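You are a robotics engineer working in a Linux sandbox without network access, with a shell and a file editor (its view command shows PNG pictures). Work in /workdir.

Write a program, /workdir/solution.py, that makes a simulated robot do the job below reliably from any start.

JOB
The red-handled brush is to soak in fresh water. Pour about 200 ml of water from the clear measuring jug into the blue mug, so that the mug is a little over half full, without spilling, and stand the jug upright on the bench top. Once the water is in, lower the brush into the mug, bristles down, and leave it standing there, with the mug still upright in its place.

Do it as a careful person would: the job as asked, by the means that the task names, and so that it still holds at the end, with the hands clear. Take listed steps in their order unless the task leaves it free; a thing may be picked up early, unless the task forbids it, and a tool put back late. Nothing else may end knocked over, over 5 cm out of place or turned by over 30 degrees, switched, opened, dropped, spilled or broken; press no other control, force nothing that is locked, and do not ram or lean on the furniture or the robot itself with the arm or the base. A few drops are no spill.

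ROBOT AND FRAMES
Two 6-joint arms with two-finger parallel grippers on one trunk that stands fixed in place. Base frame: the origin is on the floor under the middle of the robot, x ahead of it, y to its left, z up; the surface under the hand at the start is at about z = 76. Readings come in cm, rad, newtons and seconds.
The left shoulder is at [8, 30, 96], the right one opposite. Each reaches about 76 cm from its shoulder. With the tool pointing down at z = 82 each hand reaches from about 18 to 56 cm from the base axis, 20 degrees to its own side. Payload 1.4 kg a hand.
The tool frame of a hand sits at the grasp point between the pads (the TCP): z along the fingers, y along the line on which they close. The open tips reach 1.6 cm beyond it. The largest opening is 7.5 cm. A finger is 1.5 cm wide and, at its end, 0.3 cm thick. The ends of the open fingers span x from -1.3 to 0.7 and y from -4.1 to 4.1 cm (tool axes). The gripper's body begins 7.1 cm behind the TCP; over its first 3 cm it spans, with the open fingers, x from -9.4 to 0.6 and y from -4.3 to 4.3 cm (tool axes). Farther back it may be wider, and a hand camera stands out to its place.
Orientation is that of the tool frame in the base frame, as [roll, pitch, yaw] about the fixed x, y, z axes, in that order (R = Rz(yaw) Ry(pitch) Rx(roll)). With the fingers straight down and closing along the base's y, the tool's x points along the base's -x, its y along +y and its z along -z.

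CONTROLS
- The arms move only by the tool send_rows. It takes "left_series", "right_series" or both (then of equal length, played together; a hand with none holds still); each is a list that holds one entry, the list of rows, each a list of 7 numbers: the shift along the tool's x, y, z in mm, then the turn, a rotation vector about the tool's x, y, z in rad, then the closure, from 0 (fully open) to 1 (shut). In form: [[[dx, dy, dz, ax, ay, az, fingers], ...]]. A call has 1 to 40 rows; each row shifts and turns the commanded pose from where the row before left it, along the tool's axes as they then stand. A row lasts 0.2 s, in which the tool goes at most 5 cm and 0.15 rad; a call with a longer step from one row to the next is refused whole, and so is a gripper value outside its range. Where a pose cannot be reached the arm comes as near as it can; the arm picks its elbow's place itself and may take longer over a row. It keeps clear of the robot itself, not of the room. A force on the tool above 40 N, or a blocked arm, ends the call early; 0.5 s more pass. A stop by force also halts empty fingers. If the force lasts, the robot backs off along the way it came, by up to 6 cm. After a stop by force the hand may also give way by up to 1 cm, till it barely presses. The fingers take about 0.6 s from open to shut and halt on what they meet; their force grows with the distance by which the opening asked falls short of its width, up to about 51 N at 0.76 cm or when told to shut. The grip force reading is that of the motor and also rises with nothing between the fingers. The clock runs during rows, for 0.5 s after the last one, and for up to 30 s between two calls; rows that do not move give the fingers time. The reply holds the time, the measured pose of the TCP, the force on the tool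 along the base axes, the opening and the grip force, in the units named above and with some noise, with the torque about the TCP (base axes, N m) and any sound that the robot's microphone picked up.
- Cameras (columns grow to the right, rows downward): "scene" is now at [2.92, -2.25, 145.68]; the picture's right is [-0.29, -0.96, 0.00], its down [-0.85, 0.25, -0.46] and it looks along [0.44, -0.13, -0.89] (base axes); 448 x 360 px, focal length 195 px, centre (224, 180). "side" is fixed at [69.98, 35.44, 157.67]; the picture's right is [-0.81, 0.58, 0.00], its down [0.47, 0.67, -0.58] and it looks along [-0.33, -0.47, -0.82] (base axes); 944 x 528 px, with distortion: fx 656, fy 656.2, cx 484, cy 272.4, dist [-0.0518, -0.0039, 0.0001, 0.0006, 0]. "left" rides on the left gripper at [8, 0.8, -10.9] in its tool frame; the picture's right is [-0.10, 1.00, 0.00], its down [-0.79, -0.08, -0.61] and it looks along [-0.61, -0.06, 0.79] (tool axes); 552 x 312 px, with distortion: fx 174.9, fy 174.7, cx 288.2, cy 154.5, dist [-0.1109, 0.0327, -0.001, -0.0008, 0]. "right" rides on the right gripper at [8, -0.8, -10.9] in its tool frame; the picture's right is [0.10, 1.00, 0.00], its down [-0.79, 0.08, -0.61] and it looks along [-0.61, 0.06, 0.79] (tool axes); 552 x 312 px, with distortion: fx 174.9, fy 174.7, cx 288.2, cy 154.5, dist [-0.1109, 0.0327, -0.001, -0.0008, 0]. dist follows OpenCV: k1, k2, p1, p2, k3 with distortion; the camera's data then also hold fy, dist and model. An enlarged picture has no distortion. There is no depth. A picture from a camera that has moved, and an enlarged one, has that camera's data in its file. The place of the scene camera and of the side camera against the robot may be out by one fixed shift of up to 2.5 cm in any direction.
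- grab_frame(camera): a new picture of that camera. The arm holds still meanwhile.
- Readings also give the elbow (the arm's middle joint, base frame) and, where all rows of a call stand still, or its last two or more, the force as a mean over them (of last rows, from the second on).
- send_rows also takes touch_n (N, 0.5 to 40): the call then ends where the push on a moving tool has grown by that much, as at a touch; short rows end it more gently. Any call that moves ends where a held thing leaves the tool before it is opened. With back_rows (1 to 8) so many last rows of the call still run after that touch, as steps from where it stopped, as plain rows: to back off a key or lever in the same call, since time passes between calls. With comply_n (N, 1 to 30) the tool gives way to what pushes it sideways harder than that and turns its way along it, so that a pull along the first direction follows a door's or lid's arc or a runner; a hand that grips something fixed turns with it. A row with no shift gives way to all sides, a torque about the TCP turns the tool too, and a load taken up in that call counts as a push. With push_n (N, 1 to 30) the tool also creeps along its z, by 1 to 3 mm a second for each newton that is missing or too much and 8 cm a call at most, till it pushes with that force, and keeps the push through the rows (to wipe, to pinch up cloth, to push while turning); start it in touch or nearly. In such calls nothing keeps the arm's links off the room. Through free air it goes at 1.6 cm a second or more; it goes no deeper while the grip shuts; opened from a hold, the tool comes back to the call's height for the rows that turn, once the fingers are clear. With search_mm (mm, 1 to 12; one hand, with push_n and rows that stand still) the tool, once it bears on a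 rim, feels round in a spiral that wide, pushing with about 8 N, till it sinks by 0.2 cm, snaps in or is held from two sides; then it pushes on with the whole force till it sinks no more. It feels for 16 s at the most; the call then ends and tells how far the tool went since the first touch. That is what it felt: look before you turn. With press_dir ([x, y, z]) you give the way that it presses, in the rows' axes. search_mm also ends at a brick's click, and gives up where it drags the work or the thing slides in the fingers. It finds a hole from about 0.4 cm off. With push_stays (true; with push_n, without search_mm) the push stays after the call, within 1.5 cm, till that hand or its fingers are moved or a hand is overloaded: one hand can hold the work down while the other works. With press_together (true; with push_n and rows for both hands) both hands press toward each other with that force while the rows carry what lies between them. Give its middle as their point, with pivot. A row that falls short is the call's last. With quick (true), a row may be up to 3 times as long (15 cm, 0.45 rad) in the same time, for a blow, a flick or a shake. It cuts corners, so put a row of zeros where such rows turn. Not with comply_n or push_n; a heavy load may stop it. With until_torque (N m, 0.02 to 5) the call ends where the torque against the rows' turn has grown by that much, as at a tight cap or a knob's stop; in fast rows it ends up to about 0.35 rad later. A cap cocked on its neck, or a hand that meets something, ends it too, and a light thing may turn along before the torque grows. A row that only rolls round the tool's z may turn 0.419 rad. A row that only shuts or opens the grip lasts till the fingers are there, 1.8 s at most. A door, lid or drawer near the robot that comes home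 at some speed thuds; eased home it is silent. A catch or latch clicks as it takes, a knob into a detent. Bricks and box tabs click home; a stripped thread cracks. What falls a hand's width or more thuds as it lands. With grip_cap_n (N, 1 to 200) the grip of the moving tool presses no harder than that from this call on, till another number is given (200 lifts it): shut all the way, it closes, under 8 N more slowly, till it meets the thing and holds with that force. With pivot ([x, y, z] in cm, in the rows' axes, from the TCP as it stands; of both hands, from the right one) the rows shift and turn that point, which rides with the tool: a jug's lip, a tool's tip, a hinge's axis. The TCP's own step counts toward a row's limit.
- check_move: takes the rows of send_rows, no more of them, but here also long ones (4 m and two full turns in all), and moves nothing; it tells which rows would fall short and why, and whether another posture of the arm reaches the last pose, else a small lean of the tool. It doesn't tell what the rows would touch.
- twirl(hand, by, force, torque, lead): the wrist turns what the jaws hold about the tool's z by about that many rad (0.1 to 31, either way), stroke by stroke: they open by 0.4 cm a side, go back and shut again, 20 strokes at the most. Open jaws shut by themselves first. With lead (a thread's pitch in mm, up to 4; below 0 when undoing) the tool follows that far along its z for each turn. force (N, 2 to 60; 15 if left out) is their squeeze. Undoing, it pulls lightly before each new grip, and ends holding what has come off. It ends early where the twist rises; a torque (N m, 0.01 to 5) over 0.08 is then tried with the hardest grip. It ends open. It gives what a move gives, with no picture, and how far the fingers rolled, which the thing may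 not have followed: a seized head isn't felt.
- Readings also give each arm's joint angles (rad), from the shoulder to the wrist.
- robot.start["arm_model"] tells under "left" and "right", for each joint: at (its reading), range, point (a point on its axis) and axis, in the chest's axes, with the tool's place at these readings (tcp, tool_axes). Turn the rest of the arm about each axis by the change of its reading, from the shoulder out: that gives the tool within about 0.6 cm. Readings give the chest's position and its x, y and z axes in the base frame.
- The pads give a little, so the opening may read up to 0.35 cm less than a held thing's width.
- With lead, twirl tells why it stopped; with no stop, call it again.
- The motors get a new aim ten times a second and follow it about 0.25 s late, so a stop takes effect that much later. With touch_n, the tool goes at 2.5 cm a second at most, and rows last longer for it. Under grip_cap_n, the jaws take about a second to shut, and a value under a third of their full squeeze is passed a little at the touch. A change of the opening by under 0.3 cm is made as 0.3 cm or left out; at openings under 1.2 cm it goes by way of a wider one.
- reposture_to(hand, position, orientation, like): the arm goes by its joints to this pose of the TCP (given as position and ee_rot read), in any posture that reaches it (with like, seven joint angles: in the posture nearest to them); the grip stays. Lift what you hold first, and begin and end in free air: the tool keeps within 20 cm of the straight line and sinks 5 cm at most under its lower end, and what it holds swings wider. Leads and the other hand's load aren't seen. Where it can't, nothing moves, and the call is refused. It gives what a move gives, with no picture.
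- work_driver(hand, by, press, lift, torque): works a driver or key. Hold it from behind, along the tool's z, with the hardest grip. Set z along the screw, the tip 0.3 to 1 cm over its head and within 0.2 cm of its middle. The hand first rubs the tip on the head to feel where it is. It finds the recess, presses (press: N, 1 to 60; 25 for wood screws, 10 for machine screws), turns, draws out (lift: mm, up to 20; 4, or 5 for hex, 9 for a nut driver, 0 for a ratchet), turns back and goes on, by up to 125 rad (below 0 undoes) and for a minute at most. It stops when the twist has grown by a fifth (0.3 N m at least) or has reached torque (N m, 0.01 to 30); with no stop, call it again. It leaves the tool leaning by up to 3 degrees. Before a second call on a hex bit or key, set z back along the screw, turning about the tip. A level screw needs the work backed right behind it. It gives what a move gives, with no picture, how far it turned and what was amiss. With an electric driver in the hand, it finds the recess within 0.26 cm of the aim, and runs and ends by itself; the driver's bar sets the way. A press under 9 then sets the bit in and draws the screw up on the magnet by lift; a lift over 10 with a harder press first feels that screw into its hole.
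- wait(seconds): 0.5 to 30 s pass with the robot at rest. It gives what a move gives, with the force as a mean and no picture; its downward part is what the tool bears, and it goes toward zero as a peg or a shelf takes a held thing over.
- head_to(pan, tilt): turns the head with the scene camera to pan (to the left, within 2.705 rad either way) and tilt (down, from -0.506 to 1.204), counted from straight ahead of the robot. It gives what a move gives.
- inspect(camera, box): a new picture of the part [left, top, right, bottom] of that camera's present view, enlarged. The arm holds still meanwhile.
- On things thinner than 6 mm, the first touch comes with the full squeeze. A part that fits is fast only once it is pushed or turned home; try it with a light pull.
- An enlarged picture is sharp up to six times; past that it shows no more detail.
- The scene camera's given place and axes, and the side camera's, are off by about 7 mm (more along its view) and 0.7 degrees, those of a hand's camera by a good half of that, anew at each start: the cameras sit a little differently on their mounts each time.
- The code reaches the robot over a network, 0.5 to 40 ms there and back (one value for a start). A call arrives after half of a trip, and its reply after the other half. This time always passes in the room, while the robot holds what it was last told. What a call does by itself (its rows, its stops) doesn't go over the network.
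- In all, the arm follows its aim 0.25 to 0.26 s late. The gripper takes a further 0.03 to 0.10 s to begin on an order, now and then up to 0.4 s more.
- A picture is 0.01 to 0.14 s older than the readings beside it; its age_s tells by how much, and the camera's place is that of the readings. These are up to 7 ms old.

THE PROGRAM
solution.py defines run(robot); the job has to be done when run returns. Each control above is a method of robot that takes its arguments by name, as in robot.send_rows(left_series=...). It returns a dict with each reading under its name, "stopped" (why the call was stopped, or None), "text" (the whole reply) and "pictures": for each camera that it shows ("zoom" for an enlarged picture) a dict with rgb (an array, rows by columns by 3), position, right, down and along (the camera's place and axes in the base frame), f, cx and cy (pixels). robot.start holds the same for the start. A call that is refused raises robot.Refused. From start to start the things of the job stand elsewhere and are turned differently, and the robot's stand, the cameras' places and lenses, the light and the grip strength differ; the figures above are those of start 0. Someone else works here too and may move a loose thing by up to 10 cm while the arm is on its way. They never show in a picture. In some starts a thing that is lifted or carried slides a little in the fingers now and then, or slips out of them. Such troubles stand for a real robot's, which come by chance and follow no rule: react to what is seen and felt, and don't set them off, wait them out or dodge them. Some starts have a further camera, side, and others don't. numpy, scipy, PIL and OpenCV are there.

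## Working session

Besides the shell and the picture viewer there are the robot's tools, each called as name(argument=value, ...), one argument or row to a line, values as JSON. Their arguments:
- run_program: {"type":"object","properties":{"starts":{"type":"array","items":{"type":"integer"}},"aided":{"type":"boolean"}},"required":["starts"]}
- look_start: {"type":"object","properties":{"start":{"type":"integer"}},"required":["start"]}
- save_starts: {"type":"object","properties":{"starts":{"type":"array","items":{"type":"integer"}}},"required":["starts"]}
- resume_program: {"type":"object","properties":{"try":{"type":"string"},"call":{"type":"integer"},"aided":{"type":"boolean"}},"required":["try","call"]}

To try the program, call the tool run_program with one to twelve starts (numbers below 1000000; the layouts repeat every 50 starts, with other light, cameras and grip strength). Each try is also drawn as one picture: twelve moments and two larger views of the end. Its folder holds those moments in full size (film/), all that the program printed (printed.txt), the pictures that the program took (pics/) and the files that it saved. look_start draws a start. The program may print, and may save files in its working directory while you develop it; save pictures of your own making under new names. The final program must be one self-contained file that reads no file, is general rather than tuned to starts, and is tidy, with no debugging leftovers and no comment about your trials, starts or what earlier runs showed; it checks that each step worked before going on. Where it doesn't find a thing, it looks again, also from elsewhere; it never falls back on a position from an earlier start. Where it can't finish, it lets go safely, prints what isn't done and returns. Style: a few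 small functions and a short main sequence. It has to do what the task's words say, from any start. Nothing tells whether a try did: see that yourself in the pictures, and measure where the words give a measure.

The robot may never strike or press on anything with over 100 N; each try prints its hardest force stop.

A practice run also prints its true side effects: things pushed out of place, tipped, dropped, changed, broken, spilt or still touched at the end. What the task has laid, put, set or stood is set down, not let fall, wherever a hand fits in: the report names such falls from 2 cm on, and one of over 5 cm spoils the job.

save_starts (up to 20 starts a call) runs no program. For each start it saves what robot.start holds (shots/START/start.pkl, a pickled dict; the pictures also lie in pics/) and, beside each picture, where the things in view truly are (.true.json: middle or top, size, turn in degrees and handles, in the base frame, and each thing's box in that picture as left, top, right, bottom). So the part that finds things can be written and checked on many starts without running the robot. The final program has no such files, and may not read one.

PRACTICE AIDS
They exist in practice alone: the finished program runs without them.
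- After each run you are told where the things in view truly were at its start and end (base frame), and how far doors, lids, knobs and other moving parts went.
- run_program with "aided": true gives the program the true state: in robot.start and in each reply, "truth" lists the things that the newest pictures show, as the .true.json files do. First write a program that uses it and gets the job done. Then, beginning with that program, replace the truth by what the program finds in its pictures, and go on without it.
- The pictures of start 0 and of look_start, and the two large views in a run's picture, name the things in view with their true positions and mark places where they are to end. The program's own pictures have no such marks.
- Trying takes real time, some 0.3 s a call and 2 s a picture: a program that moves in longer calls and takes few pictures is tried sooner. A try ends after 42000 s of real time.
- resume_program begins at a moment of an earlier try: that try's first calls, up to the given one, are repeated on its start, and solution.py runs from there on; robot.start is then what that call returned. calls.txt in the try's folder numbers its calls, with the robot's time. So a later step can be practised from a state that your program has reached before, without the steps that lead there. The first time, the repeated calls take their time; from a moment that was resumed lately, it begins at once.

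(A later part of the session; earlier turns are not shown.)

```bash
cd /workdir; ls; wc -l dev/*.py; cat mkd.sh; cat dev/a_geom.py dev/b_arm.py
```

```text
dev
dev_bak1
dev_bak2
ed.py
fitshape.py
mk.sh
mkd.sh
mont.py
pics
runs
shots
sim1.py
solution.py
start0
summ.py
t1.py
tp1.py
tp2.py
tp3.py
tv1.py
tv10.py
tv11.py
tv12.py
tv2.py
tv3.py
tv4.py
tv5.py
tv6.py
tv7.py
tv8.py
tv9.py
v1.py
   94 dev/a_geom.py
  183 dev/b_arm.py
   78 dev/c_see.py
  192 dev/d_things.py
   20 dev/e1.py
   39 dev/e10.py
   42 dev/e2.py
   16 dev/e3.py
   54 dev/e4.py
   27 dev/e5.py
   32 dev/e6.py
   20 dev/e7.py
   15 dev/e8.py
   43 dev/e9.py
  170 dev/e_handle.py
  143 dev/f_pour.py
  110 dev/g_brush.py
   18 dev/h_main.py
   83 dev/lib0.py
   26 dev/lib1.py
   26 dev/plan0.py
   18 dev/x1.py
   88 dev/z_debug.py
 1537 total
#!/bin/sh
/workdir/mk.sh a_geom.py b_arm.py c_see.py d_things.py e_handle.py f_pour.py g_brush.py h_main.py "$@"
"""Pour 200 ml of water from the jug into the mug, then stand the brush in the mug.

Lengths are in cm and angles in rad; poses are 4 x 4 matrices in the base frame.
Frames of the things: the jug's and the mug's lie in the middle of the base with x toward
the handle; the brush's lies in its middle with x toward the bristles and z across its flat.
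"""
from collections import namedtuple
from contextlib import contextmanager, suppress
from itertools import accumulate

import cv2
import numpy as np
from numpy import cos, radians as rad, sin
from numpy.linalg import inv, norm
from scipy.optimize import least_squares
from scipy.spatial.transform import Rotation

X, Y, Z = np.eye(3)
BENCH = 76.0
WALL = -49.0
WANTED_ML = 200
MUG_HEIGHT, MUG_BORE, MUG_FLOOR = 9.5, 3.5, 0.6
JUG_HEIGHT, JUG_SECTION = 14.5, 82.0
JUG_LIP = np.array([-7.0, 0, JUG_HEIGHT])
BRUSH_END, BRUSH_KILOS = 11.0, 0.07


class Trouble(Exception):
    """A step did not work."""


# ---------------------------------------------------------------- geometry

def xyz(x, y, z):
    return np.stack(np.broadcast_arrays(x, y, z), -1).astype(float)


def pose(position=(0, 0, 0), turn=(0, 0, 0)):
    """Pose from a position and a rotation vector; either may be a stack."""
    position, turn = np.broadcast_arrays(np.asarray(position, float), np.asarray(turn, float))
    result = np.zeros(turn.shape[:-1] + (4, 4))
    result[..., :3, :3] = Rotation.from_rotvec(turn.reshape(-1, 3).copy()).as_matrix().reshape(turn.shape + (3,))
    result[..., :3, 3], result[..., 3, 3] = position, 1
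    return result


def about(axis, angle):
    return pose(turn=np.multiply.outer(angle, axis))


def tool(position, heading, pitch, roll=0.0):
    """Tool pose; at pitch 0 the fingers point down, at pi/2 level toward the heading."""
    return pose(position) @ about(Z, heading) @ about(Y, np.pi - pitch) @ about(Z, roll)


def place(frame):
    return frame[..., :3, 3]


def carry(frame, points):
    """Points given in a frame (or in each of a stack of frames), in the base frame."""
    points = np.asarray(points, float)
    origin = place(frame) if points.ndim == 1 else place(frame)[..., None, :]
    return points @ frame[..., :3, :3].swapaxes(-1, -2) + origin


def bearing(vector):
    return np.arctan2(vector[..., 1], vector[..., 0])


def wrap(angle):
    return (angle + np.pi) % (2 * np.pi) - np.pi


def turn_between(a, b):
    return Rotation.from_matrix(b[:3, :3] @ a[:3, :3].T).as_rotvec()


def blend(a, b, shares):
    """Poses on the straight way from a to b."""
    result = about(turn_between(a, b), shares) @ a
    result[:, :3, 3] = place(a) + np.outer(shares, place(b) - place(a))
    return result


def ring(radius, height, count=48, span=np.pi, middle=0.0):
    angles = middle + np.linspace(-span, span, count)
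    return xyz(radius * cos(angles), radius * sin(angles), height)


def grid(*axes):
    return [values.ravel() for values in np.meshgrid(*axes, indexing="ij")]


# ---------------------------------------------------------------- the arms

UPPER_ARM, FOREARM, WRIST_LINK, ELBOW_KINK = 26.4, 25.23, 7.38, 0.24
WRIST = np.array([-4.35, 0, -16.66])
JOINT_LOW = np.array([-2.0, -1.52, 0.42, -1.52, -1.52, -2.04])
JOINT_HIGH = np.array([2.0, 2.04, 3.04, 1.52, 1.52, 2.04])
STIFFNESS = np.array([80, 80, 80, 10, 10, 10.0])
FRICTION = np.array([0.003, 0.009, 0.007, 0.007, 0.005, 0.004])
LOAD_FRICTION = np.array([0, 0.15, 0.16, 0, 0, 0])
WIDEST, MOST_LEAD = 7.5, 6.3


def hand_balls(opening):
    """Balls (x, y, z, radius) that about fill the hand, in the tool's frame."""
    half = opening / 2
    side = np.array([[0, half + 0.2, 1, 0.5], [-0.5, half, -3, 0.9], [-4, half, -3, 0.9], [0, half - 0.3, -7.5, 1.3],
                     [-4.5, half - 0.3, -7.5, 1.3], [-8.5, half - 0.3, -7.5, 1.3], [-2, 2, -9, 2.8], [-6.7, 2, -9, 2.8]])
    return np.vstack([side, side * [1, -1, 1, 1], [[8, 0, -10.9, 1.8], [-4.4, 0, -13, 4], [*WRIST, 5]]])


def eased(rows):
    share = np.linspace(0, 1, int(np.ceil(1.5 * max(rows, 1))) + 1)[1:]
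    return share * share * (3 - 2 * share)


def rows_needed(poses, step, turn):
    return sum(max(norm(place(b) - place(a)) / step, norm(turn_between(a, b)) / turn) for a, b in zip(poses, poses[1:]))


class Arm:
    """One arm. Its joints are soft, so the command leads the goal by what the load and friction take."""

    def __init__(self, robot, name):
        self.robot, self.name, self.side = robot, name, 1 if name == "left" else -1
        self.base = np.array([6.0, 30 * self.side, 96])
        self.read(robot.start)
        self.goal = self.sent = self.pose
        self.closure, self.grip, self.trail = 0.0, None, []
        self.kilos, self.load_point, self.bias = 0.0, np.zeros(3), np.zeros(6)

    def read(self, reply):
        self.pose = pose(reply[self.name + "_position"], Rotation.from_euler("xyz", reply[self.name + "_ee_rot"]).as_rotvec())
        self.width, self.angles = reply[self.name + "_gripper_width"], reply[self.name + "_joint angles"]

    def joints(self, poses):
        wrist = carry(poses, WRIST) - self.base
        swing = bearing(wrist)
        ahead = (about(Z, -swing) @ poses)[..., :3, 2]
        pitch = wrap(np.arctan2(ahead[..., 0], ahead[..., 2]) - 2) + 2
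        yaw = np.arcsin(np.clip(ahead[..., 1], -1, 1))
        roll = bearing((about(X, yaw) @ about(Y, -pitch) @ about(Z, -swing) @ poses)[..., :3, 0])
        out, up = norm(wrist[..., :2], axis=-1) - 2 - WRIST_LINK * sin(pitch), wrist[..., 2] - WRIST_LINK * cos(pitch)
        bend = np.arccos(np.clip((out ** 2 + up ** 2 - UPPER_ARM ** 2 - FOREARM ** 2) / (2 * UPPER_ARM * FOREARM), -1, 1))
        shoulder = np.arctan2(out, up) - np.arctan2(FOREARM * sin(bend), UPPER_ARM + FOREARM * cos(bend))
        return np.stack([swing, shoulder, bend + ELBOW_KINK, pitch - shoulder - bend - ELBOW_KINK, yaw, roll], -1)

    def links(self, joints):
        """Frames of the shoulder, the elbow, the forearm's end, the wrist and the tool."""
        swing, shoulder, elbow, pitch, yaw, roll = np.moveaxis(joints, -1, 0)
        return list(accumulate([
            pose(self.base) @ about(Z, swing) @ pose(2 * X), about(Y, shoulder) @ pose(UPPER_ARM * Z),
            about(Y, elbow - ELBOW_KINK) @ pose(FOREARM * Z), about(Y, pitch + ELBOW_KINK) @ pose(WRIST_LINK * Z),
            about(X, -yaw) @ about(Z, roll) @ pose(-WRIST)], np.matmul))

    def tool_at(self, joints):
        return self.links(joints)[-1]

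    def balls(self):
        """Balls (x, y, z, radius) that about fill the arm as it stands."""
        corners = [place(link) for link in self.links(self.joints(self.pose))[:-1]]
        limbs = np.vstack([np.linspace(a, b, 7) for a, b in zip(corners, corners[1:])])
        hand = hand_balls(self.width)
        return np.vstack([np.c_[limbs, np.full(len(limbs), 4.6)], np.c_[carry(self.pose, hand[:, :3]), hand[:, 3] + 0.5]])

    def slack(self, poses):
        """How far the nearest joint is from its end."""
        joints = self.joints(poses)
        return np.minimum(joints - JOINT_LOW, JOINT_HIGH - joints).min(-1)

    def order(self, control, command, **arguments):
        """Run a control that ends at this command."""
        try:
            reply = control(**arguments)
        except self.robot.Refused as refusal:
            self.goal = self.pose
            raise Trouble(f"the {self.name} arm refused a move: {refusal}") from refusal
        self.read(reply)
        self.sent = command
        if reply["stopped"] or "out of reach" in reply["text"]:
            joints = self.joints(self.pose)
            self.goal, self.sent = self.pose, self.tool_at(joints + 0.8 * self.sag(joints, self.kilos * (self.width > 0.1)))
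            raise Trouble(f"the {self.name} arm stopped short: {reply['stopped'] or 'out of reach'}")

    def send(self, commands):
        way = [self.sent]
        for command in commands:
            count = int(rows_needed([way[-1], command], 4.5, 0.14)) + 1
            way.extend(blend(way[-1], command, np.arange(1, count + 1) / count))
        for first in range(0, len(way) - 1, 40):
            part = np.array(way[first:first + 41])
            rows = [np.r_[10 * place(step), turn_between(np.eye(4), step), self.closure].tolist() for step in inv(part[:-1]) @ part[1:]]
            self.order(self.robot.send_rows, part[-1], **{self.name + "_series": [rows]})

    def step_to(self, command):
        self.order(self.robot.reposture_to, command, hand=self.name, position=place(command).tolist(), like=self.angles,
                   orientation=Rotation.from_matrix(command[:3, :3]).as_euler("xyz").tolist())

    def sag(self, joints, kilos):
        """By how much the joints give way under the load."""
        heights = carry(self.tool_at(joints[..., None, :] + 1e-4 * np.eye(7, 6)), self.load_point)[..., 2]
        return 0.0981 * np.asarray(kilos)[..., None] * (heights[..., :6] - heights[..., 6:]) / 1e-4 / STIFFNESS

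    def follow(self, goals, kilos=None):
        """Go through these poses, one a row, while the load changes to so many kilos.

        Rows that end 8 cm short of their command count as blocked, so where the load takes
        a long lead, the last part of the way is made in single steps.
        """
        if len(goals) > 36:
            self.follow(goals[:len(goals) // 2])
            return self.follow(goals[len(goals) // 2:], kilos)
        weights = np.linspace(self.kilos, self.kilos if kilos is None else kilos, len(goals) + 1)[1:]
        joints = self.joints(np.asarray(goals))
        sag = self.sag(joints, weights)
        start = self.joints(self.goal if len(goals) > 1 else self.pose)
        ways = list(accumulate(np.diff(joints, axis=0, prepend=[start]), lambda way, step: np.clip(way + step / 0.003, -1, 1), initial=0))[1:]
        commands = self.tool_at(np.clip(joints + sag + self.bias + (FRICTION + LOAD_FRICTION * abs(sag)) * ways, JOINT_LOW, JOINT_HIGH))
        smooth = 1 + np.flatnonzero(norm(place(commands) - place(np.asarray(goals)), axis=1) < MOST_LEAD).max(initial=-1)
        self.goal, self.kilos = goals[-1], weights[-1]
        self.trail.extend(goals)
        if smooth:
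            self.send([*commands[:smooth], commands[smooth - 1]])
        for command in commands[smooth:]:
            self.step_to(command)

    def move(self, goal, step=1.5, turn=0.06):
        self.follow(blend(self.goal, goal, eased(rows_needed([self.goal, goal], step, turn))))

    def shift(self, by, step=1.5):
        self.move(pose(by) @ self.goal, step)

    def swing(self, goal):
        """Go by the joints, for long ways through free air."""
        start, end = self.joints(self.goal), self.joints(goal)
        rows = rows_needed(self.tool_at(np.linspace(start, end, 12)), 3.0, 0.12)
        self.follow(self.tool_at(start + np.outer(eased(rows), end - start)))

    def trim(self):
        """Take out what the tool still lacks of its goal."""
        self.bias += np.clip(self.joints(self.goal) - self.joints(self.pose), -0.06, 0.06)
        self.follow([self.goal])

    def retrace(self):
        """Go back to where the trail began, leaving out its loops."""
        way, index = [self.goal], len(self.trail)
        while index > 0:
            index = np.argmin([max(rows_needed([passed, way[-1]], 1.2, 0.06), 1) for passed in self.trail[:index]])
            way.append(self.trail[index])
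        self.follow(way)

    def open_to(self, width):
        self.closure = 1 - width / WIDEST
        self.send([self.sent])

    def rise(self, height):
        if place(self.goal)[2] < height:
            self.swing(pose((height - place(self.goal)[2]) * Z) @ self.goal)

    def park(self, height=97):
        self.rise(height)
        self.bias[:] = 0
        self.swing(tool([32, 35 * self.side, 105], -0.75 * self.side, 0.92))

    def release(self, height=97):
        """Open, back out the way that the grip came in, and park."""
        self.kilos = 0.0
        if self.grip is not None:
            grip, self.grip = self.grip, None
            self.open_to(grip.opening)
            self.move(self.goal @ inv(grip.hold) @ pose(grip.back) @ grip.hold)
        self.park(height)
```

```bash
cd /workdir; cat dev/c_see.py dev/d_things.py
```

```text
# ---------------------------------------------------------------- pictures

def ramp(values, low, high):
    return np.clip((values - low) / (high - low), 0, 1).astype(np.float32)


class View:
    """An enlarged picture with its camera, and maps of the colours that matter."""

    def __init__(self, picture, offset, target, balls=()):
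        self.picture, self.eye = picture, np.asarray(picture["position"]) + offset
        self.scale = picture["f"] / norm(target - self.eye)
        self.rgb = rgb = cv2.GaussianBlur(picture["rgb"].astype(np.float32), (0, 0), 1.0) + 4
        warm = np.log(rgb[..., 0] / rgb[..., 2])
        wood = np.percentile(warm, 65)
        light = rgb.max(2) / np.median(rgb.max(2)[abs(warm - wood) < 0.1])
        self.grey = grey = 1 - warm / wood
        lines = self.ridges(grey, 0.6)
        self.maps = {
            "blue": ramp(grey, 1.3, 1.6),
            "red": ramp(np.log(rgb[..., 0] / rgb[..., 1]), 0.65, 0.95) * ramp(light, 0.45, 0.65),
            "dark": ramp(grey, 0.2, 0.4) * ramp(light, 0.62, 0.45),
            "wet": ramp(grey, 0.15, 0.35) * ramp(grey, 1.1, 0.9) * ramp(light, 0.4, 0.55),
            "green": ramp(np.log(rgb[..., 1] / rgb.max(2, where=[True, False, True], initial=0)), 0.05, 0.2),
            "rim": ramp(lines, 0.02, 0.14) * ramp(cv2.dilate(lines, self.disc(0.5)), 0.5, 0.3),
            "wall": ramp(grey - lines, 0.03, 0.18),
            "strip": ramp(self.ridges(grey, 3.0), 0.04, 0.2),
            "glaze": ramp(self.ridges(np.log(rgb.min(2)), 0.7), 0.05, 0.4),
        }
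        self.clear = np.ones_like(grey)
        for ball in balls:
            depth = (ball[:3] - self.eye) @ picture["along"]
            if depth > 2 * ball[3]:
                cv2.circle(self.clear, np.int32(self.project(ball[:3])), int(picture["f"] * ball[3] / depth), 0, -1)

    def disc(self, width):
        return cv2.getStructuringElement(cv2.MORPH_ELLIPSE, (2 * max(2, round(width * self.scale / 2)) + 1,) * 2)

    def ridges(self, image, width):
        return cv2.morphologyEx(image, cv2.MORPH_TOPHAT, self.disc(width))

    def project(self, points):
        camera, rays = self.picture, points - self.eye
        depth = rays @ camera["along"] / camera["f"]
        return camera["cx"] + rays @ camera["right"] / depth, camera["cy"] + rays @ camera["down"] / depth

    def sample(self, image, points):
        u, v = (np.float32(c).reshape(-1, c.shape[-1]) for c in self.project(points))
        return cv2.remap(image, u, v, cv2.INTER_LINEAR).reshape(points.shape[:-1])

    def shown(self, model, frame):
        """The model's points that no arm hides, each with its weight, and the share of the model that they are."""
        parts = [(colour, points[self.sample(self.clear, carry(frame, points)) > 0.5], weight / len(points))
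                 for colour, points, weight in model]
        share = sum(len(points) * max(weight, 0) for _, points, weight in parts)
        return [(colour, points, weight / max(share, 0.1)) for colour, points, weight in parts if len(points)], share

    def score(self, parts, poses, blur):
        """How well the points fall on their colours, for each pose."""
        return sum((weight * self.sample(cv2.GaussianBlur(self.maps[colour], (0, 0), blur * self.scale),
                                         carry(poses, points)).sum(-1) for colour, points, weight in parts), np.zeros(len(poses)))

    def fit(self, model, guess, shifts, turns=(0, 0, 0), caution=0.0, axes=(X, Y, Z)):
        """The best pose within these shifts (along the axes) and turns (own axes) of the guess, and its score."""
        parts, _ = self.shown(model, guess)
        random, limit = np.random.default_rng(0), np.r_[shifts, turns] + 1e-6
        changes = random.uniform(-1, 1, (12000, 6)) * limit
        for blur in np.geomspace(np.clip(max(shifts) / 8, 0.3, 0.8), 0.05, 16):
            poses = pose(changes[:, :3] @ axes) @ guess @ pose(turn=changes[:, 3:])
            scores = self.score(parts, poses, blur)
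            best = np.argsort(caution * ((changes / limit) ** 2).sum(1) - scores)[:40]
            parents = changes[random.choice(best, (3, 500))]
            jitter = random.normal(size=(500, 6)) * np.minimum(blur * np.repeat([0.6, 0.1], 3), limit / 4)
            children = parents[0] + jitter + random.uniform(0, 0.8, (500, 1)) * (parents[1] - parents[2])
            changes = np.vstack([changes[best], np.clip(children, -limit, limit)])
        return poses[best[0]], scores[best[0]]


# ---------------------------------------------------------------- the things

def jug_rim():
    spout = np.exp(-(np.linspace(-np.pi, np.pi, 90) / 0.26) ** 2)
    return ring(5.82 + 1.15 * spout, JUG_HEIGHT, 90, middle=np.pi)


def jug_handle():
    x, z = [6.5, 7.4, 8.3, 9.1, 9.5, 9.5, 9.5, 9.4, 9.3], [13.4, 13.5, 13.3, 12.7, 11.5, 10, 8, 6, 4]
    return np.vstack([xyz(x, y, z) for y in (-0.55, 0, 0.55)])


def brush_handle(margin):
    x = np.linspace(-10, 1, 12)
    half = np.interp(x, [-10, -7.5, -5, -3, -1, 1], [1.15, 1.5, 1.25, 1.05, 1.5, 2.2]) + margin
    return np.vstack([xyz(x, half, 0), xyz(x, -half, 0), xyz(-BRUSH_END - margin, np.linspace(-0.4, 0.4, 4), 0)])


def bristles(margin):
    x, half = np.linspace(6.5, 10.5, 6), 2.7 + margin
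    return np.vstack([xyz(x, half, 0), xyz(x, -half, 0), xyz(BRUSH_END + 0.3 + margin, np.linspace(-2, 2, 6), 0)])


# rough, fine: lists of (colour, points, weight); top: height of the fine points; size: of a close look;
# posts: upright cylinders (x, y, top, radius) that enclose the thing
Thing = namedtuple("Thing", "name rough fine least_score rest top size posts")
BRUSH_LOOKS = [("red", brush_handle(-0.35), 0.6), ("red", brush_handle(0.45), -0.6),
               ("dark", bristles(-0.35), 0.4), ("dark", bristles(0.5), -0.4)]
BRUSH = Thing("brush", BRUSH_LOOKS, BRUSH_LOOKS, 0.4, BENCH + 0.85, 0.0, 30,
              np.array([[-9.5, 0, 1, 1.6], [-5, 0, 1, 1.6], [0, 0, 1, 2.3], [4.5, 0, 1, 2.8], [9, 0, 1, 3.0]]))
JUG = Thing("jug", [("wet", np.vstack([ring(2, 3, 8), ring(4, 3, 16)]), 1.0), ("wet", ring(10, 3, 24), -1.0)],
            [("rim", jug_rim(), 1.0), ("strip", jug_handle(), 0.2)], 0.35, BENCH, JUG_HEIGHT, 30,
            np.array([[0, 0, JUG_HEIGHT, 6], [-5.5, 0, JUG_HEIGHT, 1.5], [8.5, 0, JUG_HEIGHT, 1.7]]))
MUG = Thing("mug", [("blue", ring(3.5, 3, 7, 1.0, np.pi), 1.0), ("blue", ring(3.5, 7.5, 7, 1.0, np.pi), 1.0),
                    ("blue", ring(2, MUG_HEIGHT, 8), -1.0), ("blue", ring(6, 0, 7, 1.0, np.pi), -0.5)],
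            [("glaze", ring(3.68, MUG_HEIGHT), 1.0)], 0.35, BENCH, MUG_HEIGHT, 22,
            np.array([[0, 0, MUG_HEIGHT, 3.9], [5.8, 0, MUG_HEIGHT - 0.8, 2.0]]))


def posts(thing, frame):
    """The thing's enclosing cylinders where it stands."""
    return np.column_stack([carry(frame, thing.posts[:, :3]), thing.posts[:, 3]])


def clearance(points, radii, obstacles):
    """Least gap between balls and upright cylinders."""
    apart = points[..., None, :] - obstacles[:, :3]
    gaps = np.maximum(norm(apart[..., :2], axis=-1) - obstacles[:, 3], apart[..., 2]).min(-1)
    return (gaps - radii).min(-1)


# ---------------------------------------------------------------- finding them

FINGERTIP = np.array([0, 0, 1.35])
WORK_MIDDLE = np.array([54.0, -4, 80])


class Eyes:
    """The head camera, and the hands' cameras for a second view."""

    def __init__(self, robot, arms):
        self.robot, self.arms, self.offset = robot, arms, np.zeros(3)
        self.aim(0.0)

    def aim(self, pan):
        self.pan = pan
        self.robot.head_to(pan=pan, tilt=0.9)
        self.wide = self.robot.grab_frame(camera="scene")["pictures"]["scene"]

    def zoom(self, camera, wide, target, size):
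        """An enlarged picture about so many cm high, round the target."""
        height, width = wide["rgb"].shape[:2]
        ray = target - wide["position"]
        scale = wide["f"] / (ray @ wide["along"])
        half = scale * size / 2 * np.array([width / height, 1])
        middle = np.clip([wide["cx"] + scale * ray @ wide["right"], wide["cy"] + scale * ray @ wide["down"]], half, [width, height] - half)
        box = [round(float(edge)) for edge in np.r_[middle - half, middle + half]]
        return self.robot.inspect(camera=camera, box=box)["pictures"]["zoom"]

    def look(self, target, size):
        picture = self.zoom("scene", self.wide, target - self.offset, size)
        return View(picture, self.offset, target, np.vstack([arm.balls() for arm in self.arms]))

    def look_across(self, arm, mug):
        """The mug as the other, parked hand sees it; the mug itself tells how that camera is aimed."""
        camera, target = next(other.name for other in self.arms if other is not arm), carry(mug, 12 * Z)
        picture = self.zoom(camera, self.robot.grab_frame(camera=camera)["pictures"][camera], target, 28)
        view, axes = View(picture, 0, target), [picture[axis] for axis in ("right", "down", "along")]
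        seen, _ = view.fit(MUG.rough, pose(place(mug), bearing(target - view.eye) * Z), [8, 8, 0], axes=axes)
        seen, score = view.fit(MUG.fine, seen, [1.8, 1.8, 0], axes=axes)
        return View(picture, place(mug) - place(seen), target, arm.balls()) if score > 0.2 else None

    def calibrate(self):
        """Find where the camera really is, from where it sees both hands' fingertips."""
        before = self.look(WORK_MIDDLE, 70)
        for arm in self.arms:
            arm.closure = 1.0
            arm.swing(tool([46, 14 * arm.side, 102], -arm.side * rad(65), rad(70)))
            arm.trim()
        view = self.look(WORK_MIDDLE, 70)
        tips = np.array([carry(arm.pose, FINGERTIP) for arm in self.arms])
        seen = np.array([fingertip_pixel(view, before, arm.pose) for arm in self.arms])
        for arm in self.arms:
            arm.park()
        self.offset = least_squares(lambda offset: np.r_[
            (np.transpose(view.project(tips - offset)) - seen).ravel() / view.scale / 0.3, offset / 2.5], np.zeros(3)).x

    def check(self, thing, frame, shift=2.5, turn=0.25):
        """Look closely at where the thing should stand; its exact pose, or None if it is not there."""
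        self.close = view = self.look(carry(frame, 0.6 * thing.top * Z), thing.size)
        frame, _ = view.fit(thing.fine, frame, [shift, shift, 0], [0, 0, turn * (thing is not MUG)])
        frame, score = view.fit(thing.fine, frame, [1.5, 1, 1.5 * (thing is not BRUSH)], [0, 0, 0.2 * (thing is not MUG)])
        ray = carry(frame, thing.top * Z) - view.eye
        frame = pose(ray * (thing.rest - place(frame)[2]) / ray[2]) @ frame
        if score < thing.least_score:
            return None
        return turned_mug(view, frame) if thing is MUG else frame

    def confirm(self, thing, frame):
        """Make sure that the thing still stands there, as far as the arms leave it in view."""
        view = self.look(carry(frame, 0.6 * thing.top * Z), thing.size)
        _, score = view.fit(thing.fine, frame, [0.4, 0.4, 0], [0, 0, 0.04])
        if view.shown(thing.fine, frame)[1] > 0.25 and score < 0.35 * thing.least_score:
            raise Trouble(f"the {thing.name} is no longer where it was")

    def find(self, thing):
        """Search the bench for the thing, if need be with the head turned elsewhere."""
        for pan in (self.pan, -0.45, 0.45, 0.0):
            if pan != self.pan:
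                self.aim(pan)
            middle = pose([WORK_MIDDLE[0], WORK_MIDDLE[1] + 40 * pan, thing.rest])
            self.bench = view = self.look(place(middle), 70)
            rough, _ = view.fit(thing.rough, middle, [28, 38, 0], [0, 0, np.pi * (thing is BRUSH)])
            frame = self.check(thing, rough, 3.5, np.pi if thing is JUG else 0.25)
            if frame is not None:
                return frame
        raise Trouble(f"the {thing.name} is not to be seen standing on the bench")


def fingertip_pixel(view, before, hand):
    """The farthest point of the dark shape that a shut hand has brought into the picture."""
    hidden = (view.rgb[..., 0] < 0.72 * before.rgb[..., 0]).astype(np.uint8)
    labels = cv2.connectedComponents(cv2.morphologyEx(hidden, cv2.MORPH_OPEN, np.ones((3, 3))))[1]
    tip, grasp, root = np.transpose(view.project(carry(hand, [FINGERTIP, [0, 0, 0], [-2, 0, -5]])))
    pixels, labels = np.argwhere(labels)[:, ::-1], labels[labels > 0]
    hand_label = np.bincount(labels[norm(pixels - root, axis=1) < 5 * view.scale], minlength=1).argmax()
    pixels = pixels[(labels == hand_label) & (norm(pixels - tip, axis=1) < 7 * view.scale)]
    if len(pixels) < 50:
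        raise Trouble("a hand is not to be seen")
    ahead = (tip - grasp) / norm(tip - grasp)
    reach = pixels @ ahead
    end = pixels[reach > reach.max() - 2.5].mean(0)
    return end + ahead * (reach.max() - end @ ahead)


def turned_mug(view, frame):
    """The mug's pose with x toward its handle; a handle that adds nothing to the outline faces the camera."""
    body = np.transpose(view.project(carry(frame, np.vstack([ring(4.2, 0), ring(4.2, MUG_HEIGHT)]))))
    beside = cv2.fillConvexPoly(view.maps["blue"].copy(), cv2.convexHull(np.int32(body)), 0)
    turns = np.linspace(-np.pi, np.pi, 72, endpoint=False)
    frames = pose(place(frame)) @ about(Z, turns)
    handle = carry(frames, xyz([5, 6.3, 7.1, 7.1, 6.3], 0, [8.1, 7.6, 6.2, 4.6, 3.1]))
    shown = view.sample(cv2.GaussianBlur(beside, (0, 0), 0.3 * view.scale), handle).mean(-1)
    return frames[np.argmax(shown + 0.05 * cos(turns - bearing(view.eye - place(frame))))]


def jug_level(view, jug):
    """Height of the water in the standing jug, from the far edge of its surface."""
    levels = np.arange(2, 13, 0.05)
    away = bearing(place(jug) - view.eye)
    arcs = [np.array([ring(4.8 + 0.065 * level + out, level, 25, 1.0, away) for level in levels]) + place(jug)
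            for out in (-0.25, 0.25)]
    inside, outside = (view.sample(view.grey, arc) for arc in arcs)
    return levels[np.argmax(np.median(inside - outside, axis=1))]



def mug_content(eyes, mug):
    """Millilitres in the mug, from the water line on its far wall; 0 while that is out of sight."""
    view = eyes.look(carry(mug, 7 * Z), MUG.size)
    levels = np.arange(1.5, 9.3, 0.05)
    wall = np.array([ring(MUG_BORE - 0.05, level, 25, 0.9, bearing(place(mug) - view.eye)) for level in levels]) + place(mug)
    rays = view.eye - wall
    mouth = wall + rays * (BENCH + MUG_HEIGHT - wall[..., 2:]) / rays[..., 2:] - place(mug)
    shown = (norm(mouth[..., :2], axis=-1) < MUG_BORE - 0.2) & (view.sample(view.clear, wall) > 0.5)
    colour = view.sample(view.grey, wall)
    steps = (colour[:-12] - colour[12:]) * (shown[:-12] & shown[12:])
    edges = levels[6:-6][steps.argmax(0)][steps.max(0) > 0.08]
    line = edges[abs(edges - np.median(edges)) < 0.6] if len(edges) else []
    return (np.mean(line) - MUG_FLOOR) * np.pi * MUG_BORE ** 2 if len(line) >= 9 else 0.0
```

```bash
cd /workdir; cat dev/e_handle.py dev/f_pour.py
```

```text
# ---------------------------------------------------------------- taking hold and setting down

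# hold: the tool in the thing's frame; back: the shift in that frame from which the hand comes in;
# widths: what the opening may read once the thing is held; cost: how much less the grip is liked
Grip = namedtuple("Grip", "hold back opening widths cost")
ENOUGH, PLENTY = 0.08, 0.3
LIFT, TRAVEL = 2.5, 99.0
ROUNDS = 14


def handle_grip(hand, slope):
    """On the bar of the jug's handle from the side, one finger through the loop; hand -1 is the right one."""
    hold = tool([9.5, 0, 10.3 - 6 * slope], -hand * np.pi / 2, np.pi / 2 - slope) @ pose(0.7 * Z)
    return Grip(hold, -6.0 * hold[:3, 2], 4.0, (0.7, 1.6), 0.5 * (rad(15) - slope))


def rim_grip(angle, way, pitch):
    """A pinch on the jug's wall from above."""
    wall = about(Z, angle) @ pose([5.72, 0, JUG_HEIGHT - 1.9]) @ about(Y, 0.07)
    hold = wall @ tool([0, way * (pitch - rad(30)) / rad(15), 0], way * np.pi / 2, pitch)
    return Grip(hold, 7 * Z, 6.0, (0.12, 1.4), 0.5 * abs(pitch - rad(25)))


def brush_grip(along, heading, pitch, lean):
    """Across the brush from above; at heading pi the hand's camera is toward the bristles."""
    opening, widths = (5.6, (1.4, 3.6)) if along < 0 else (WIDEST, (4.2, 5.8))
    hold = about(X, lean) @ tool([along, 0, 0.95 + abs(lean)], heading, pitch)
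    return Grip(hold, carry(about(X, lean), 7 * Z), opening, widths, 0.3 * abs(pitch + 0.1) + 0.02 * abs(along + 6) + 2 * abs(lean))


POUR_GRIPS = [handle_grip(-1, rad(slope)) for slope in (15, 5)]
JUG_GRIPS = POUR_GRIPS + [handle_grip(1, rad(15))] + [
    rim_grip(*case) for case in zip(*grid(rad(np.r_[-135:-44:15, 45:136:15]), [-1, 1], rad([12, 25, 38, 50])))]
DIP_GRIPS = [brush_grip(*case) for case in zip(*grid([-7.5, -6, -3.5], [np.pi], rad([-30, -20, -10, 0]), [0]))]
BRUSH_GRIPS = [brush_grip(*case) for case in zip(*grid([-6, -3.5, 3.4], [0, np.pi], rad([-20, 0, 15, 30, 42]), [-0.22, 0, 0.22]))]


def ease(arm, hands, opening, obstacles):
    """How freely the arm takes these tool poses: the joints' slack, or the hand's clearance in dm if less."""
    balls = hand_balls(opening)
    points = carry(hands, balls[:, :3])
    room = np.minimum(clearance(points, balls[:, 3], obstacles), (points[..., 1] - balls[:, 3]).min(-1) - WALL)
    return np.minimum(arm.slack(hands), room / 10)


def way_in(frame, grip):
    """Tool poses on the way to a grip: above, near and holding."""
    near = frame @ pose(grip.back) @ grip.hold
    return pose(np.multiply.outer(np.maximum(TRAVEL - 12 * near[..., 2, 2] ** 2 - near[..., 2, 3], 0), Z)) @ near, near, frame @ grip.hold


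def grip_ease(arm, frame, grip, obstacles):
    return np.min([ease(arm, hand, grip.opening, obstacles) for hand in way_in(frame, grip)], axis=0)


def slide(frame, shift, turn, shares):
    """Poses of a lifted thing that is shifted and turned about the upright."""
    return pose(place(frame) + LIFT * Z + np.multiply.outer(shares, shift), np.multiply.outer(shares * turn, Z)) @ pose(-place(frame)) @ frame


def slide_ease(arm, thing, frames, grip, obstacles):
    """How freely the thing goes through these poses; it may start out close to something."""
    gaps = clearance(carry(frames, thing.posts[:, :3] * [1, 1, 0]), thing.posts[:, 3], obstacles)
    room = PLENTY if gaps.min() > min(2.0, gaps[0] - 0.2) else -1
    return min(room, ease(arm, frames @ grip.hold, 3.0, obstacles).min())


def take(arm, eyes, thing, frame, grip, kilos):
    """Grip the thing and lift it a little."""
    above, near, hold = way_in(frame, grip)
    arm.closure = 1 - grip.opening / WIDEST
    arm.swing(above)
    arm.move(near)
    arm.trim()
    eyes.confirm(thing, frame)
    arm.grip = grip
    arm.move(frame @ pose(0.45 * grip.back) @ grip.hold, step=1.0)
    arm.trim()
    eyes.confirm(thing, frame)
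    arm.move(hold, step=0.7)
    arm.open_to(0)
    check_hold(arm, thing)
    arm.load_point, arm.trail = carry(inv(grip.hold), 0.3 * thing.top * Z), [pose(LIFT * Z) @ hold]
    arm.follow(blend(hold, arm.trail[0], eased(5)), kilos)
    arm.trim()
    check_hold(arm, thing)


def check_hold(arm, thing):
    if not arm.grip.widths[0] < arm.width < arm.grip.widths[1]:
        raise Trouble(f"the {thing.name} does not sit in the fingers as it should")


def set_down(arm):
    """Lower the lifted thing till the bench takes its weight, then let go."""
    arm.trim()
    arm.shift(-LIFT * Z, step=0.5)
    arm.bias *= 0.5
    arm.follow([arm.goal] * 6, kilos=0.0)
    arm.release()


def put_back(arm):
    """Return what the hand holds to where it was taken, and clear the hand away."""
    if arm.kilos > 0 and arm.width > 0.1:
        arm.retrace()
        set_down(arm)
    else:
        arm.release()


@contextmanager
def recovery(arms):
    """If a step fails, set down what the hands hold and clear them away for a new look."""
    try:
        yield
    except Trouble as trouble:
        print(f"Step failed: {trouble}.")
        for arm in arms:
            for _ in range(4):
                with suppress(Trouble):
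                    put_back(arm)
                    break


def free_spots(view, thing, frames):
    """Whether the bench is bare under the thing at each of these poses."""
    clutter = np.max([view.maps[colour] for colour in ("blue", "green") + ("red", "dark") * (thing is JUG)], axis=0)
    clutter = cv2.morphologyEx(clutter, cv2.MORPH_OPEN, np.ones((3, 3)))
    outline = np.vstack([ring(share * radius + 1, 0, 16) + [x, y, 0] for x, y, _, radius in thing.posts for share in (0.4, 1)])
    return view.sample(clutter, carry(frames, outline)).max(-1) < 0.5


def plan_shift(arms, thing, frame, grips, obstacles, view, merit):
    """The arm, grip, shift and turn that bring the thing to the bare spot of the highest merit."""
    x, y, turns = grid(np.arange(44, 61, 4), np.arange(-30, 23, 4), rad(np.arange(-240, 241, 12)))
    shifts = xyz(x, y, thing.rest) - place(frame)
    targets = pose(place(frame) + shifts, np.outer(turns, Z)) @ pose(-place(frame)) @ frame
    worth = merit(targets) - 0.01 * norm(shifts, axis=1) - 0.03 * abs(turns)
    apart = clearance(carry(targets, thing.posts[:, :3] * [1, 1, 0]), thing.posts[:, 3], obstacles) > 3
    chosen = np.flatnonzero(free_spots(view, thing, targets) & apart)
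    chosen = chosen[np.argsort(-worth[chosen])][:900]
    options = []
    for arm in arms:
        for grip in grips:
            at_start = grip_ease(arm, frame, grip, obstacles)
            if at_start > 0.3 * ENOUGH:
                at_end = np.minimum(arm.slack(targets[chosen] @ grip.hold), PLENTY)
                value = worth[chosen] + 3 * min(at_start, PLENTY) + 2 * at_end - grip.cost
                options += [(value[i], arm, grip, chosen[i]) for i in np.flatnonzero(at_end > ENOUGH)]
    for _, arm, grip, i in sorted(options, key=lambda option: -option[0])[:3000]:
        way = slide(frame, shifts[i], turns[i], np.linspace(0, 1, 13))
        if slide_ease(arm, thing, way, grip, obstacles) > 0 and grip_ease(arm, targets[i], grip, obstacles) > ENOUGH:
            return arm, grip, shifts[i], turns[i]
    raise Trouble(f"the {thing.name} is out of reach")


def carry_level(arm, frame, shift, turn):
    """Carry a lifted thing low over the bench."""
    arm.follow(slide(frame, shift, turn, eased(max(norm(shift) / 1.3, abs(turn) / 0.09))) @ arm.grip.hold)


def shift_thing(arms, eyes, thing, frame, grips, obstacles, merit, kilos):
    """Move the thing to where it is easier to take."""
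    arm, grip, shift, turn = plan_shift(arms, thing, frame, grips, obstacles, eyes.bench, merit)
    take(arm, eyes, thing, frame, grip, kilos)
    carry_level(arm, frame, shift, turn)
    set_down(arm)


# ---------------------------------------------------------------- pouring

def tilt_for(level):
    """Tilt at which water that stands so high in the upright jug runs over the lip."""
    return rad(79 - 4.5 * level)


def pouring(mug, heading, tilts, onset):
    """Poses of the jug, tilted toward the heading; its lip comes over the mug before the water starts."""
    behind = np.interp(tilts, [0, onset - 0.17], [12, 0.5])
    lean = tilts + 0.07
    parts = [(3.9, 0)] + [(7.5, -1.2)] * int(cos(bearing(mug[:3, 0]) - heading) < -0.5)
    over_mug = np.max([top + (0.9 + (out - behind) * cos(lean)) / sin(lean) for out, top in parts], axis=0)
    over_bench = LIFT + JUG_HEIGHT * cos(tilts) - MUG_HEIGHT
    lip = xyz(-behind, 0, MUG_HEIGHT + np.maximum(np.maximum(over_mug, over_bench), 3.2) + 0.5)
    return pose(place(mug)) @ about(Z, heading) @ pose(lip) @ about(Z, np.pi) @ about(Y, -tilts) @ pose(-JUG_LIP)


def plan_pour(arm, mug, level):
    """The grip for pouring and the way the spout points, if possible so that the hand leaves the mug in view."""
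    tilts = np.linspace(0, tilt_for(level - WANTED_ML / JUG_SECTION) + 0.07, 12)
    liked = rad(np.interp(norm((place(mug) - arm.base)[:2]), [58, 76], [110, 80]))
    options = []
    for grip in POUR_GRIPS:
        for angle in rad(np.arange(80, 131, 5)):
            heading = bearing(place(mug)) + angle
            hands = pouring(mug, heading, tilts, tilt_for(level)) @ grip.hold
            free = min(ease(arm, hands, 2.0, posts(MUG, mug)).min(), PLENTY)
            options.append((free > 0, free - 0.6 * abs(angle - liked) - grip.cost, grip, heading))
    possible, _, grip, heading = max(options, key=lambda option: option[:2])
    if not possible:
        raise Trouble("the mug is out of reach")
    return grip, heading


def way_to_mug(jug, mug, heading):
    """Shift and turn from where the jug stands to where it waits beside the mug."""
    waiting = pouring(mug, heading, 0.0, 1.0)
    return (place(waiting) - place(jug)) * [1, 1, 0], wrap(bearing(waiting[:3, 0]) - bearing(jug[:3, 0]))


def pour_merit(arm, grip, mug, heading):
    """How well the jug stands for being taken by its handle and carried to the mug."""
    waiting = pouring(mug, heading, 0.0, 1.0)

    def merit(jugs):
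        free = grip_ease(arm, jugs, grip, posts(MUG, mug))
        return (3 * np.clip(free, -0.1, PLENTY) + 2.0 * (free > 2 * ENOUGH) - 0.02 * norm(place(jugs) - place(waiting), axis=-1)
                - 0.6 * abs(wrap(bearing(jugs[..., :3, 0]) - bearing(waiting[:3, 0]))))
    return merit


def ready_to_pour(arm, grip, jug, mug, heading):
    obstacles = posts(MUG, mug)
    way = slide(jug, *way_to_mug(jug, mug, heading), np.linspace(0, 1, 13))
    return grip_ease(arm, jug, grip, obstacles) > ENOUGH and slide_ease(arm, JUG, way, grip, obstacles) > 0


def jug_kilos(level):
    return 0.1 + level * JUG_SECTION / 1000


def in_hand(arm, view, model, hold, shift, turns):
    """The pose of the thing that the arm holds, as the picture shows it, and the score of that."""
    grasp = pose(place(hold))
    model = [(colour, points - place(grasp), weight) for colour, points, weight in model]
    seen, score = view.fit(model, arm.pose @ inv(hold) @ grasp, [shift] * 3, turns, caution=0.015 * shift ** 2)
    return seen @ inv(grasp), score


def set_depth(view, across, model, frame):
    """Shift a pose along the first view's line of sight to where the second view shows the model."""
    ray = carry(frame, model[0][1].mean(0)) - view.eye
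    seen, score = across.fit(model, frame, [3.5, 0, 0], caution=0.15, axes=[ray / norm(ray), Y, Z])
    return seen if score > 0.25 else frame


def jug_in_hand(arm, eyes, hold, mug=None):
    """The tool's pose in the jug's frame; over the mug, as two cameras see it."""
    rim = jug_rim()
    out = 0.25 * (rim * [1, 1, 0] / norm(rim[:, :2], axis=1, keepdims=True) + Z)
    view = eyes.look(carry(arm.pose @ inv(hold), [-1, 0, JUG_HEIGHT - 1]), JUG.size)
    jug, score = in_hand(arm, view, [("rim", rim, 0.7), ("wall", rim - out, 0.3), ("wall", rim + out, -0.3)], hold, 1.8, [0.14, 0.24, 0.22])
    check_hold(arm, JUG)
    if score < 0.2:
        raise Trouble("the jug has slid in the fingers")
    across = mug is not None and eyes.look_across(arm, mug)
    if across:
        jug = set_depth(view, across, [("rim", rim[rim[:, 0] < 0], 1.0)], jug)
    return inv(jug) @ arm.pose


def aim_spout(arm, eyes, mug, heading, tilt, onset):
    """Tilt the jug so far, its lip toward the mug's middle; returns how it sits in the hand."""
    eyes.confirm(MUG, mug)
    hold, shares = jug_in_hand(arm, eyes, arm.grip.hold), eased(13)
    arm.follow(pose(np.outer(1.5 * shares, Z)) @ pouring(mug, heading, shares * tilt, onset) @ hold)
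    arm.trim()
    hold = jug_in_hand(arm, eyes, hold, mug)
    eyes.confirm(MUG, mug)
    arm.move(pouring(mug, heading, tilt, onset) @ hold, step=0.8)
    return hold


def pour(arm, eyes, mug, heading, level, amount):
    """Keep tilting, so that the stream never thins to a dribble, till the mug holds enough; returns how much."""
    onset, last = tilt_for(level), tilt_for(level - (WANTED_ML - amount) / JUG_SECTION)
    tilt, step, before, kilos = onset - 0.26, 0.35, amount, arm.kilos + amount / 1000
    hold = aim_spout(arm, eyes, mug, heading, tilt, onset)
    while amount < WANTED_ML - 18 and tilt < last + 0.12:
        check_hold(arm, JUG)
        tilts = np.linspace(tilt, tilt + step, int(step / 0.08) + 2)[1:]
        arm.follow(pouring(mug, heading, tilts, onset) @ hold, kilos - amount / 1000)
        tilt += step
        amount = mug_content(eyes, mug) or np.interp(tilt - 0.06, [onset, last], [before, WANTED_ML])
        step = np.clip((WANTED_ML - amount) / 3400, 0.012, 0.03)
    arm.follow(pouring(mug, heading, tilt - np.array([0.14, 0.26, 0.36]), onset) @ hold, kilos - amount / 1000)
    return amount


def fill_mug(arms, eyes):
    """Returns whether the mug holds the water and the jug stands on the bench again."""
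    arm, poured = arms[0], 0.0
    for _ in range(ROUNDS):
        with recovery(arms):
            mug, jug = eyes.find(MUG), eyes.find(JUG)
            level, amount = jug_level(eyes.close, jug), mug_content(eyes, mug) or poured
            if amount > WANTED_ML - 28:
                print(f"The mug holds about {amount:.0f} ml and the jug stands on the bench.")
                return True
            grip, heading = plan_pour(arm, mug, level)
            if ready_to_pour(arm, grip, jug, mug, heading):
                take(arm, eyes, JUG, jug, grip, jug_kilos(level))
                arm.grip = grip._replace(widths=(arm.width - 0.08, arm.width + 0.08))
                carry_level(arm, jug, *way_to_mug(jug, mug, heading))
                poured = pour(arm, eyes, mug, heading, level, amount)
                put_back(arm)
            else:
                merit = pour_merit(arm, grip, mug, heading)
                shift_thing([arm], eyes, JUG, jug, JUG_GRIPS, posts(MUG, mug), merit, jug_kilos(level))
    return False
```

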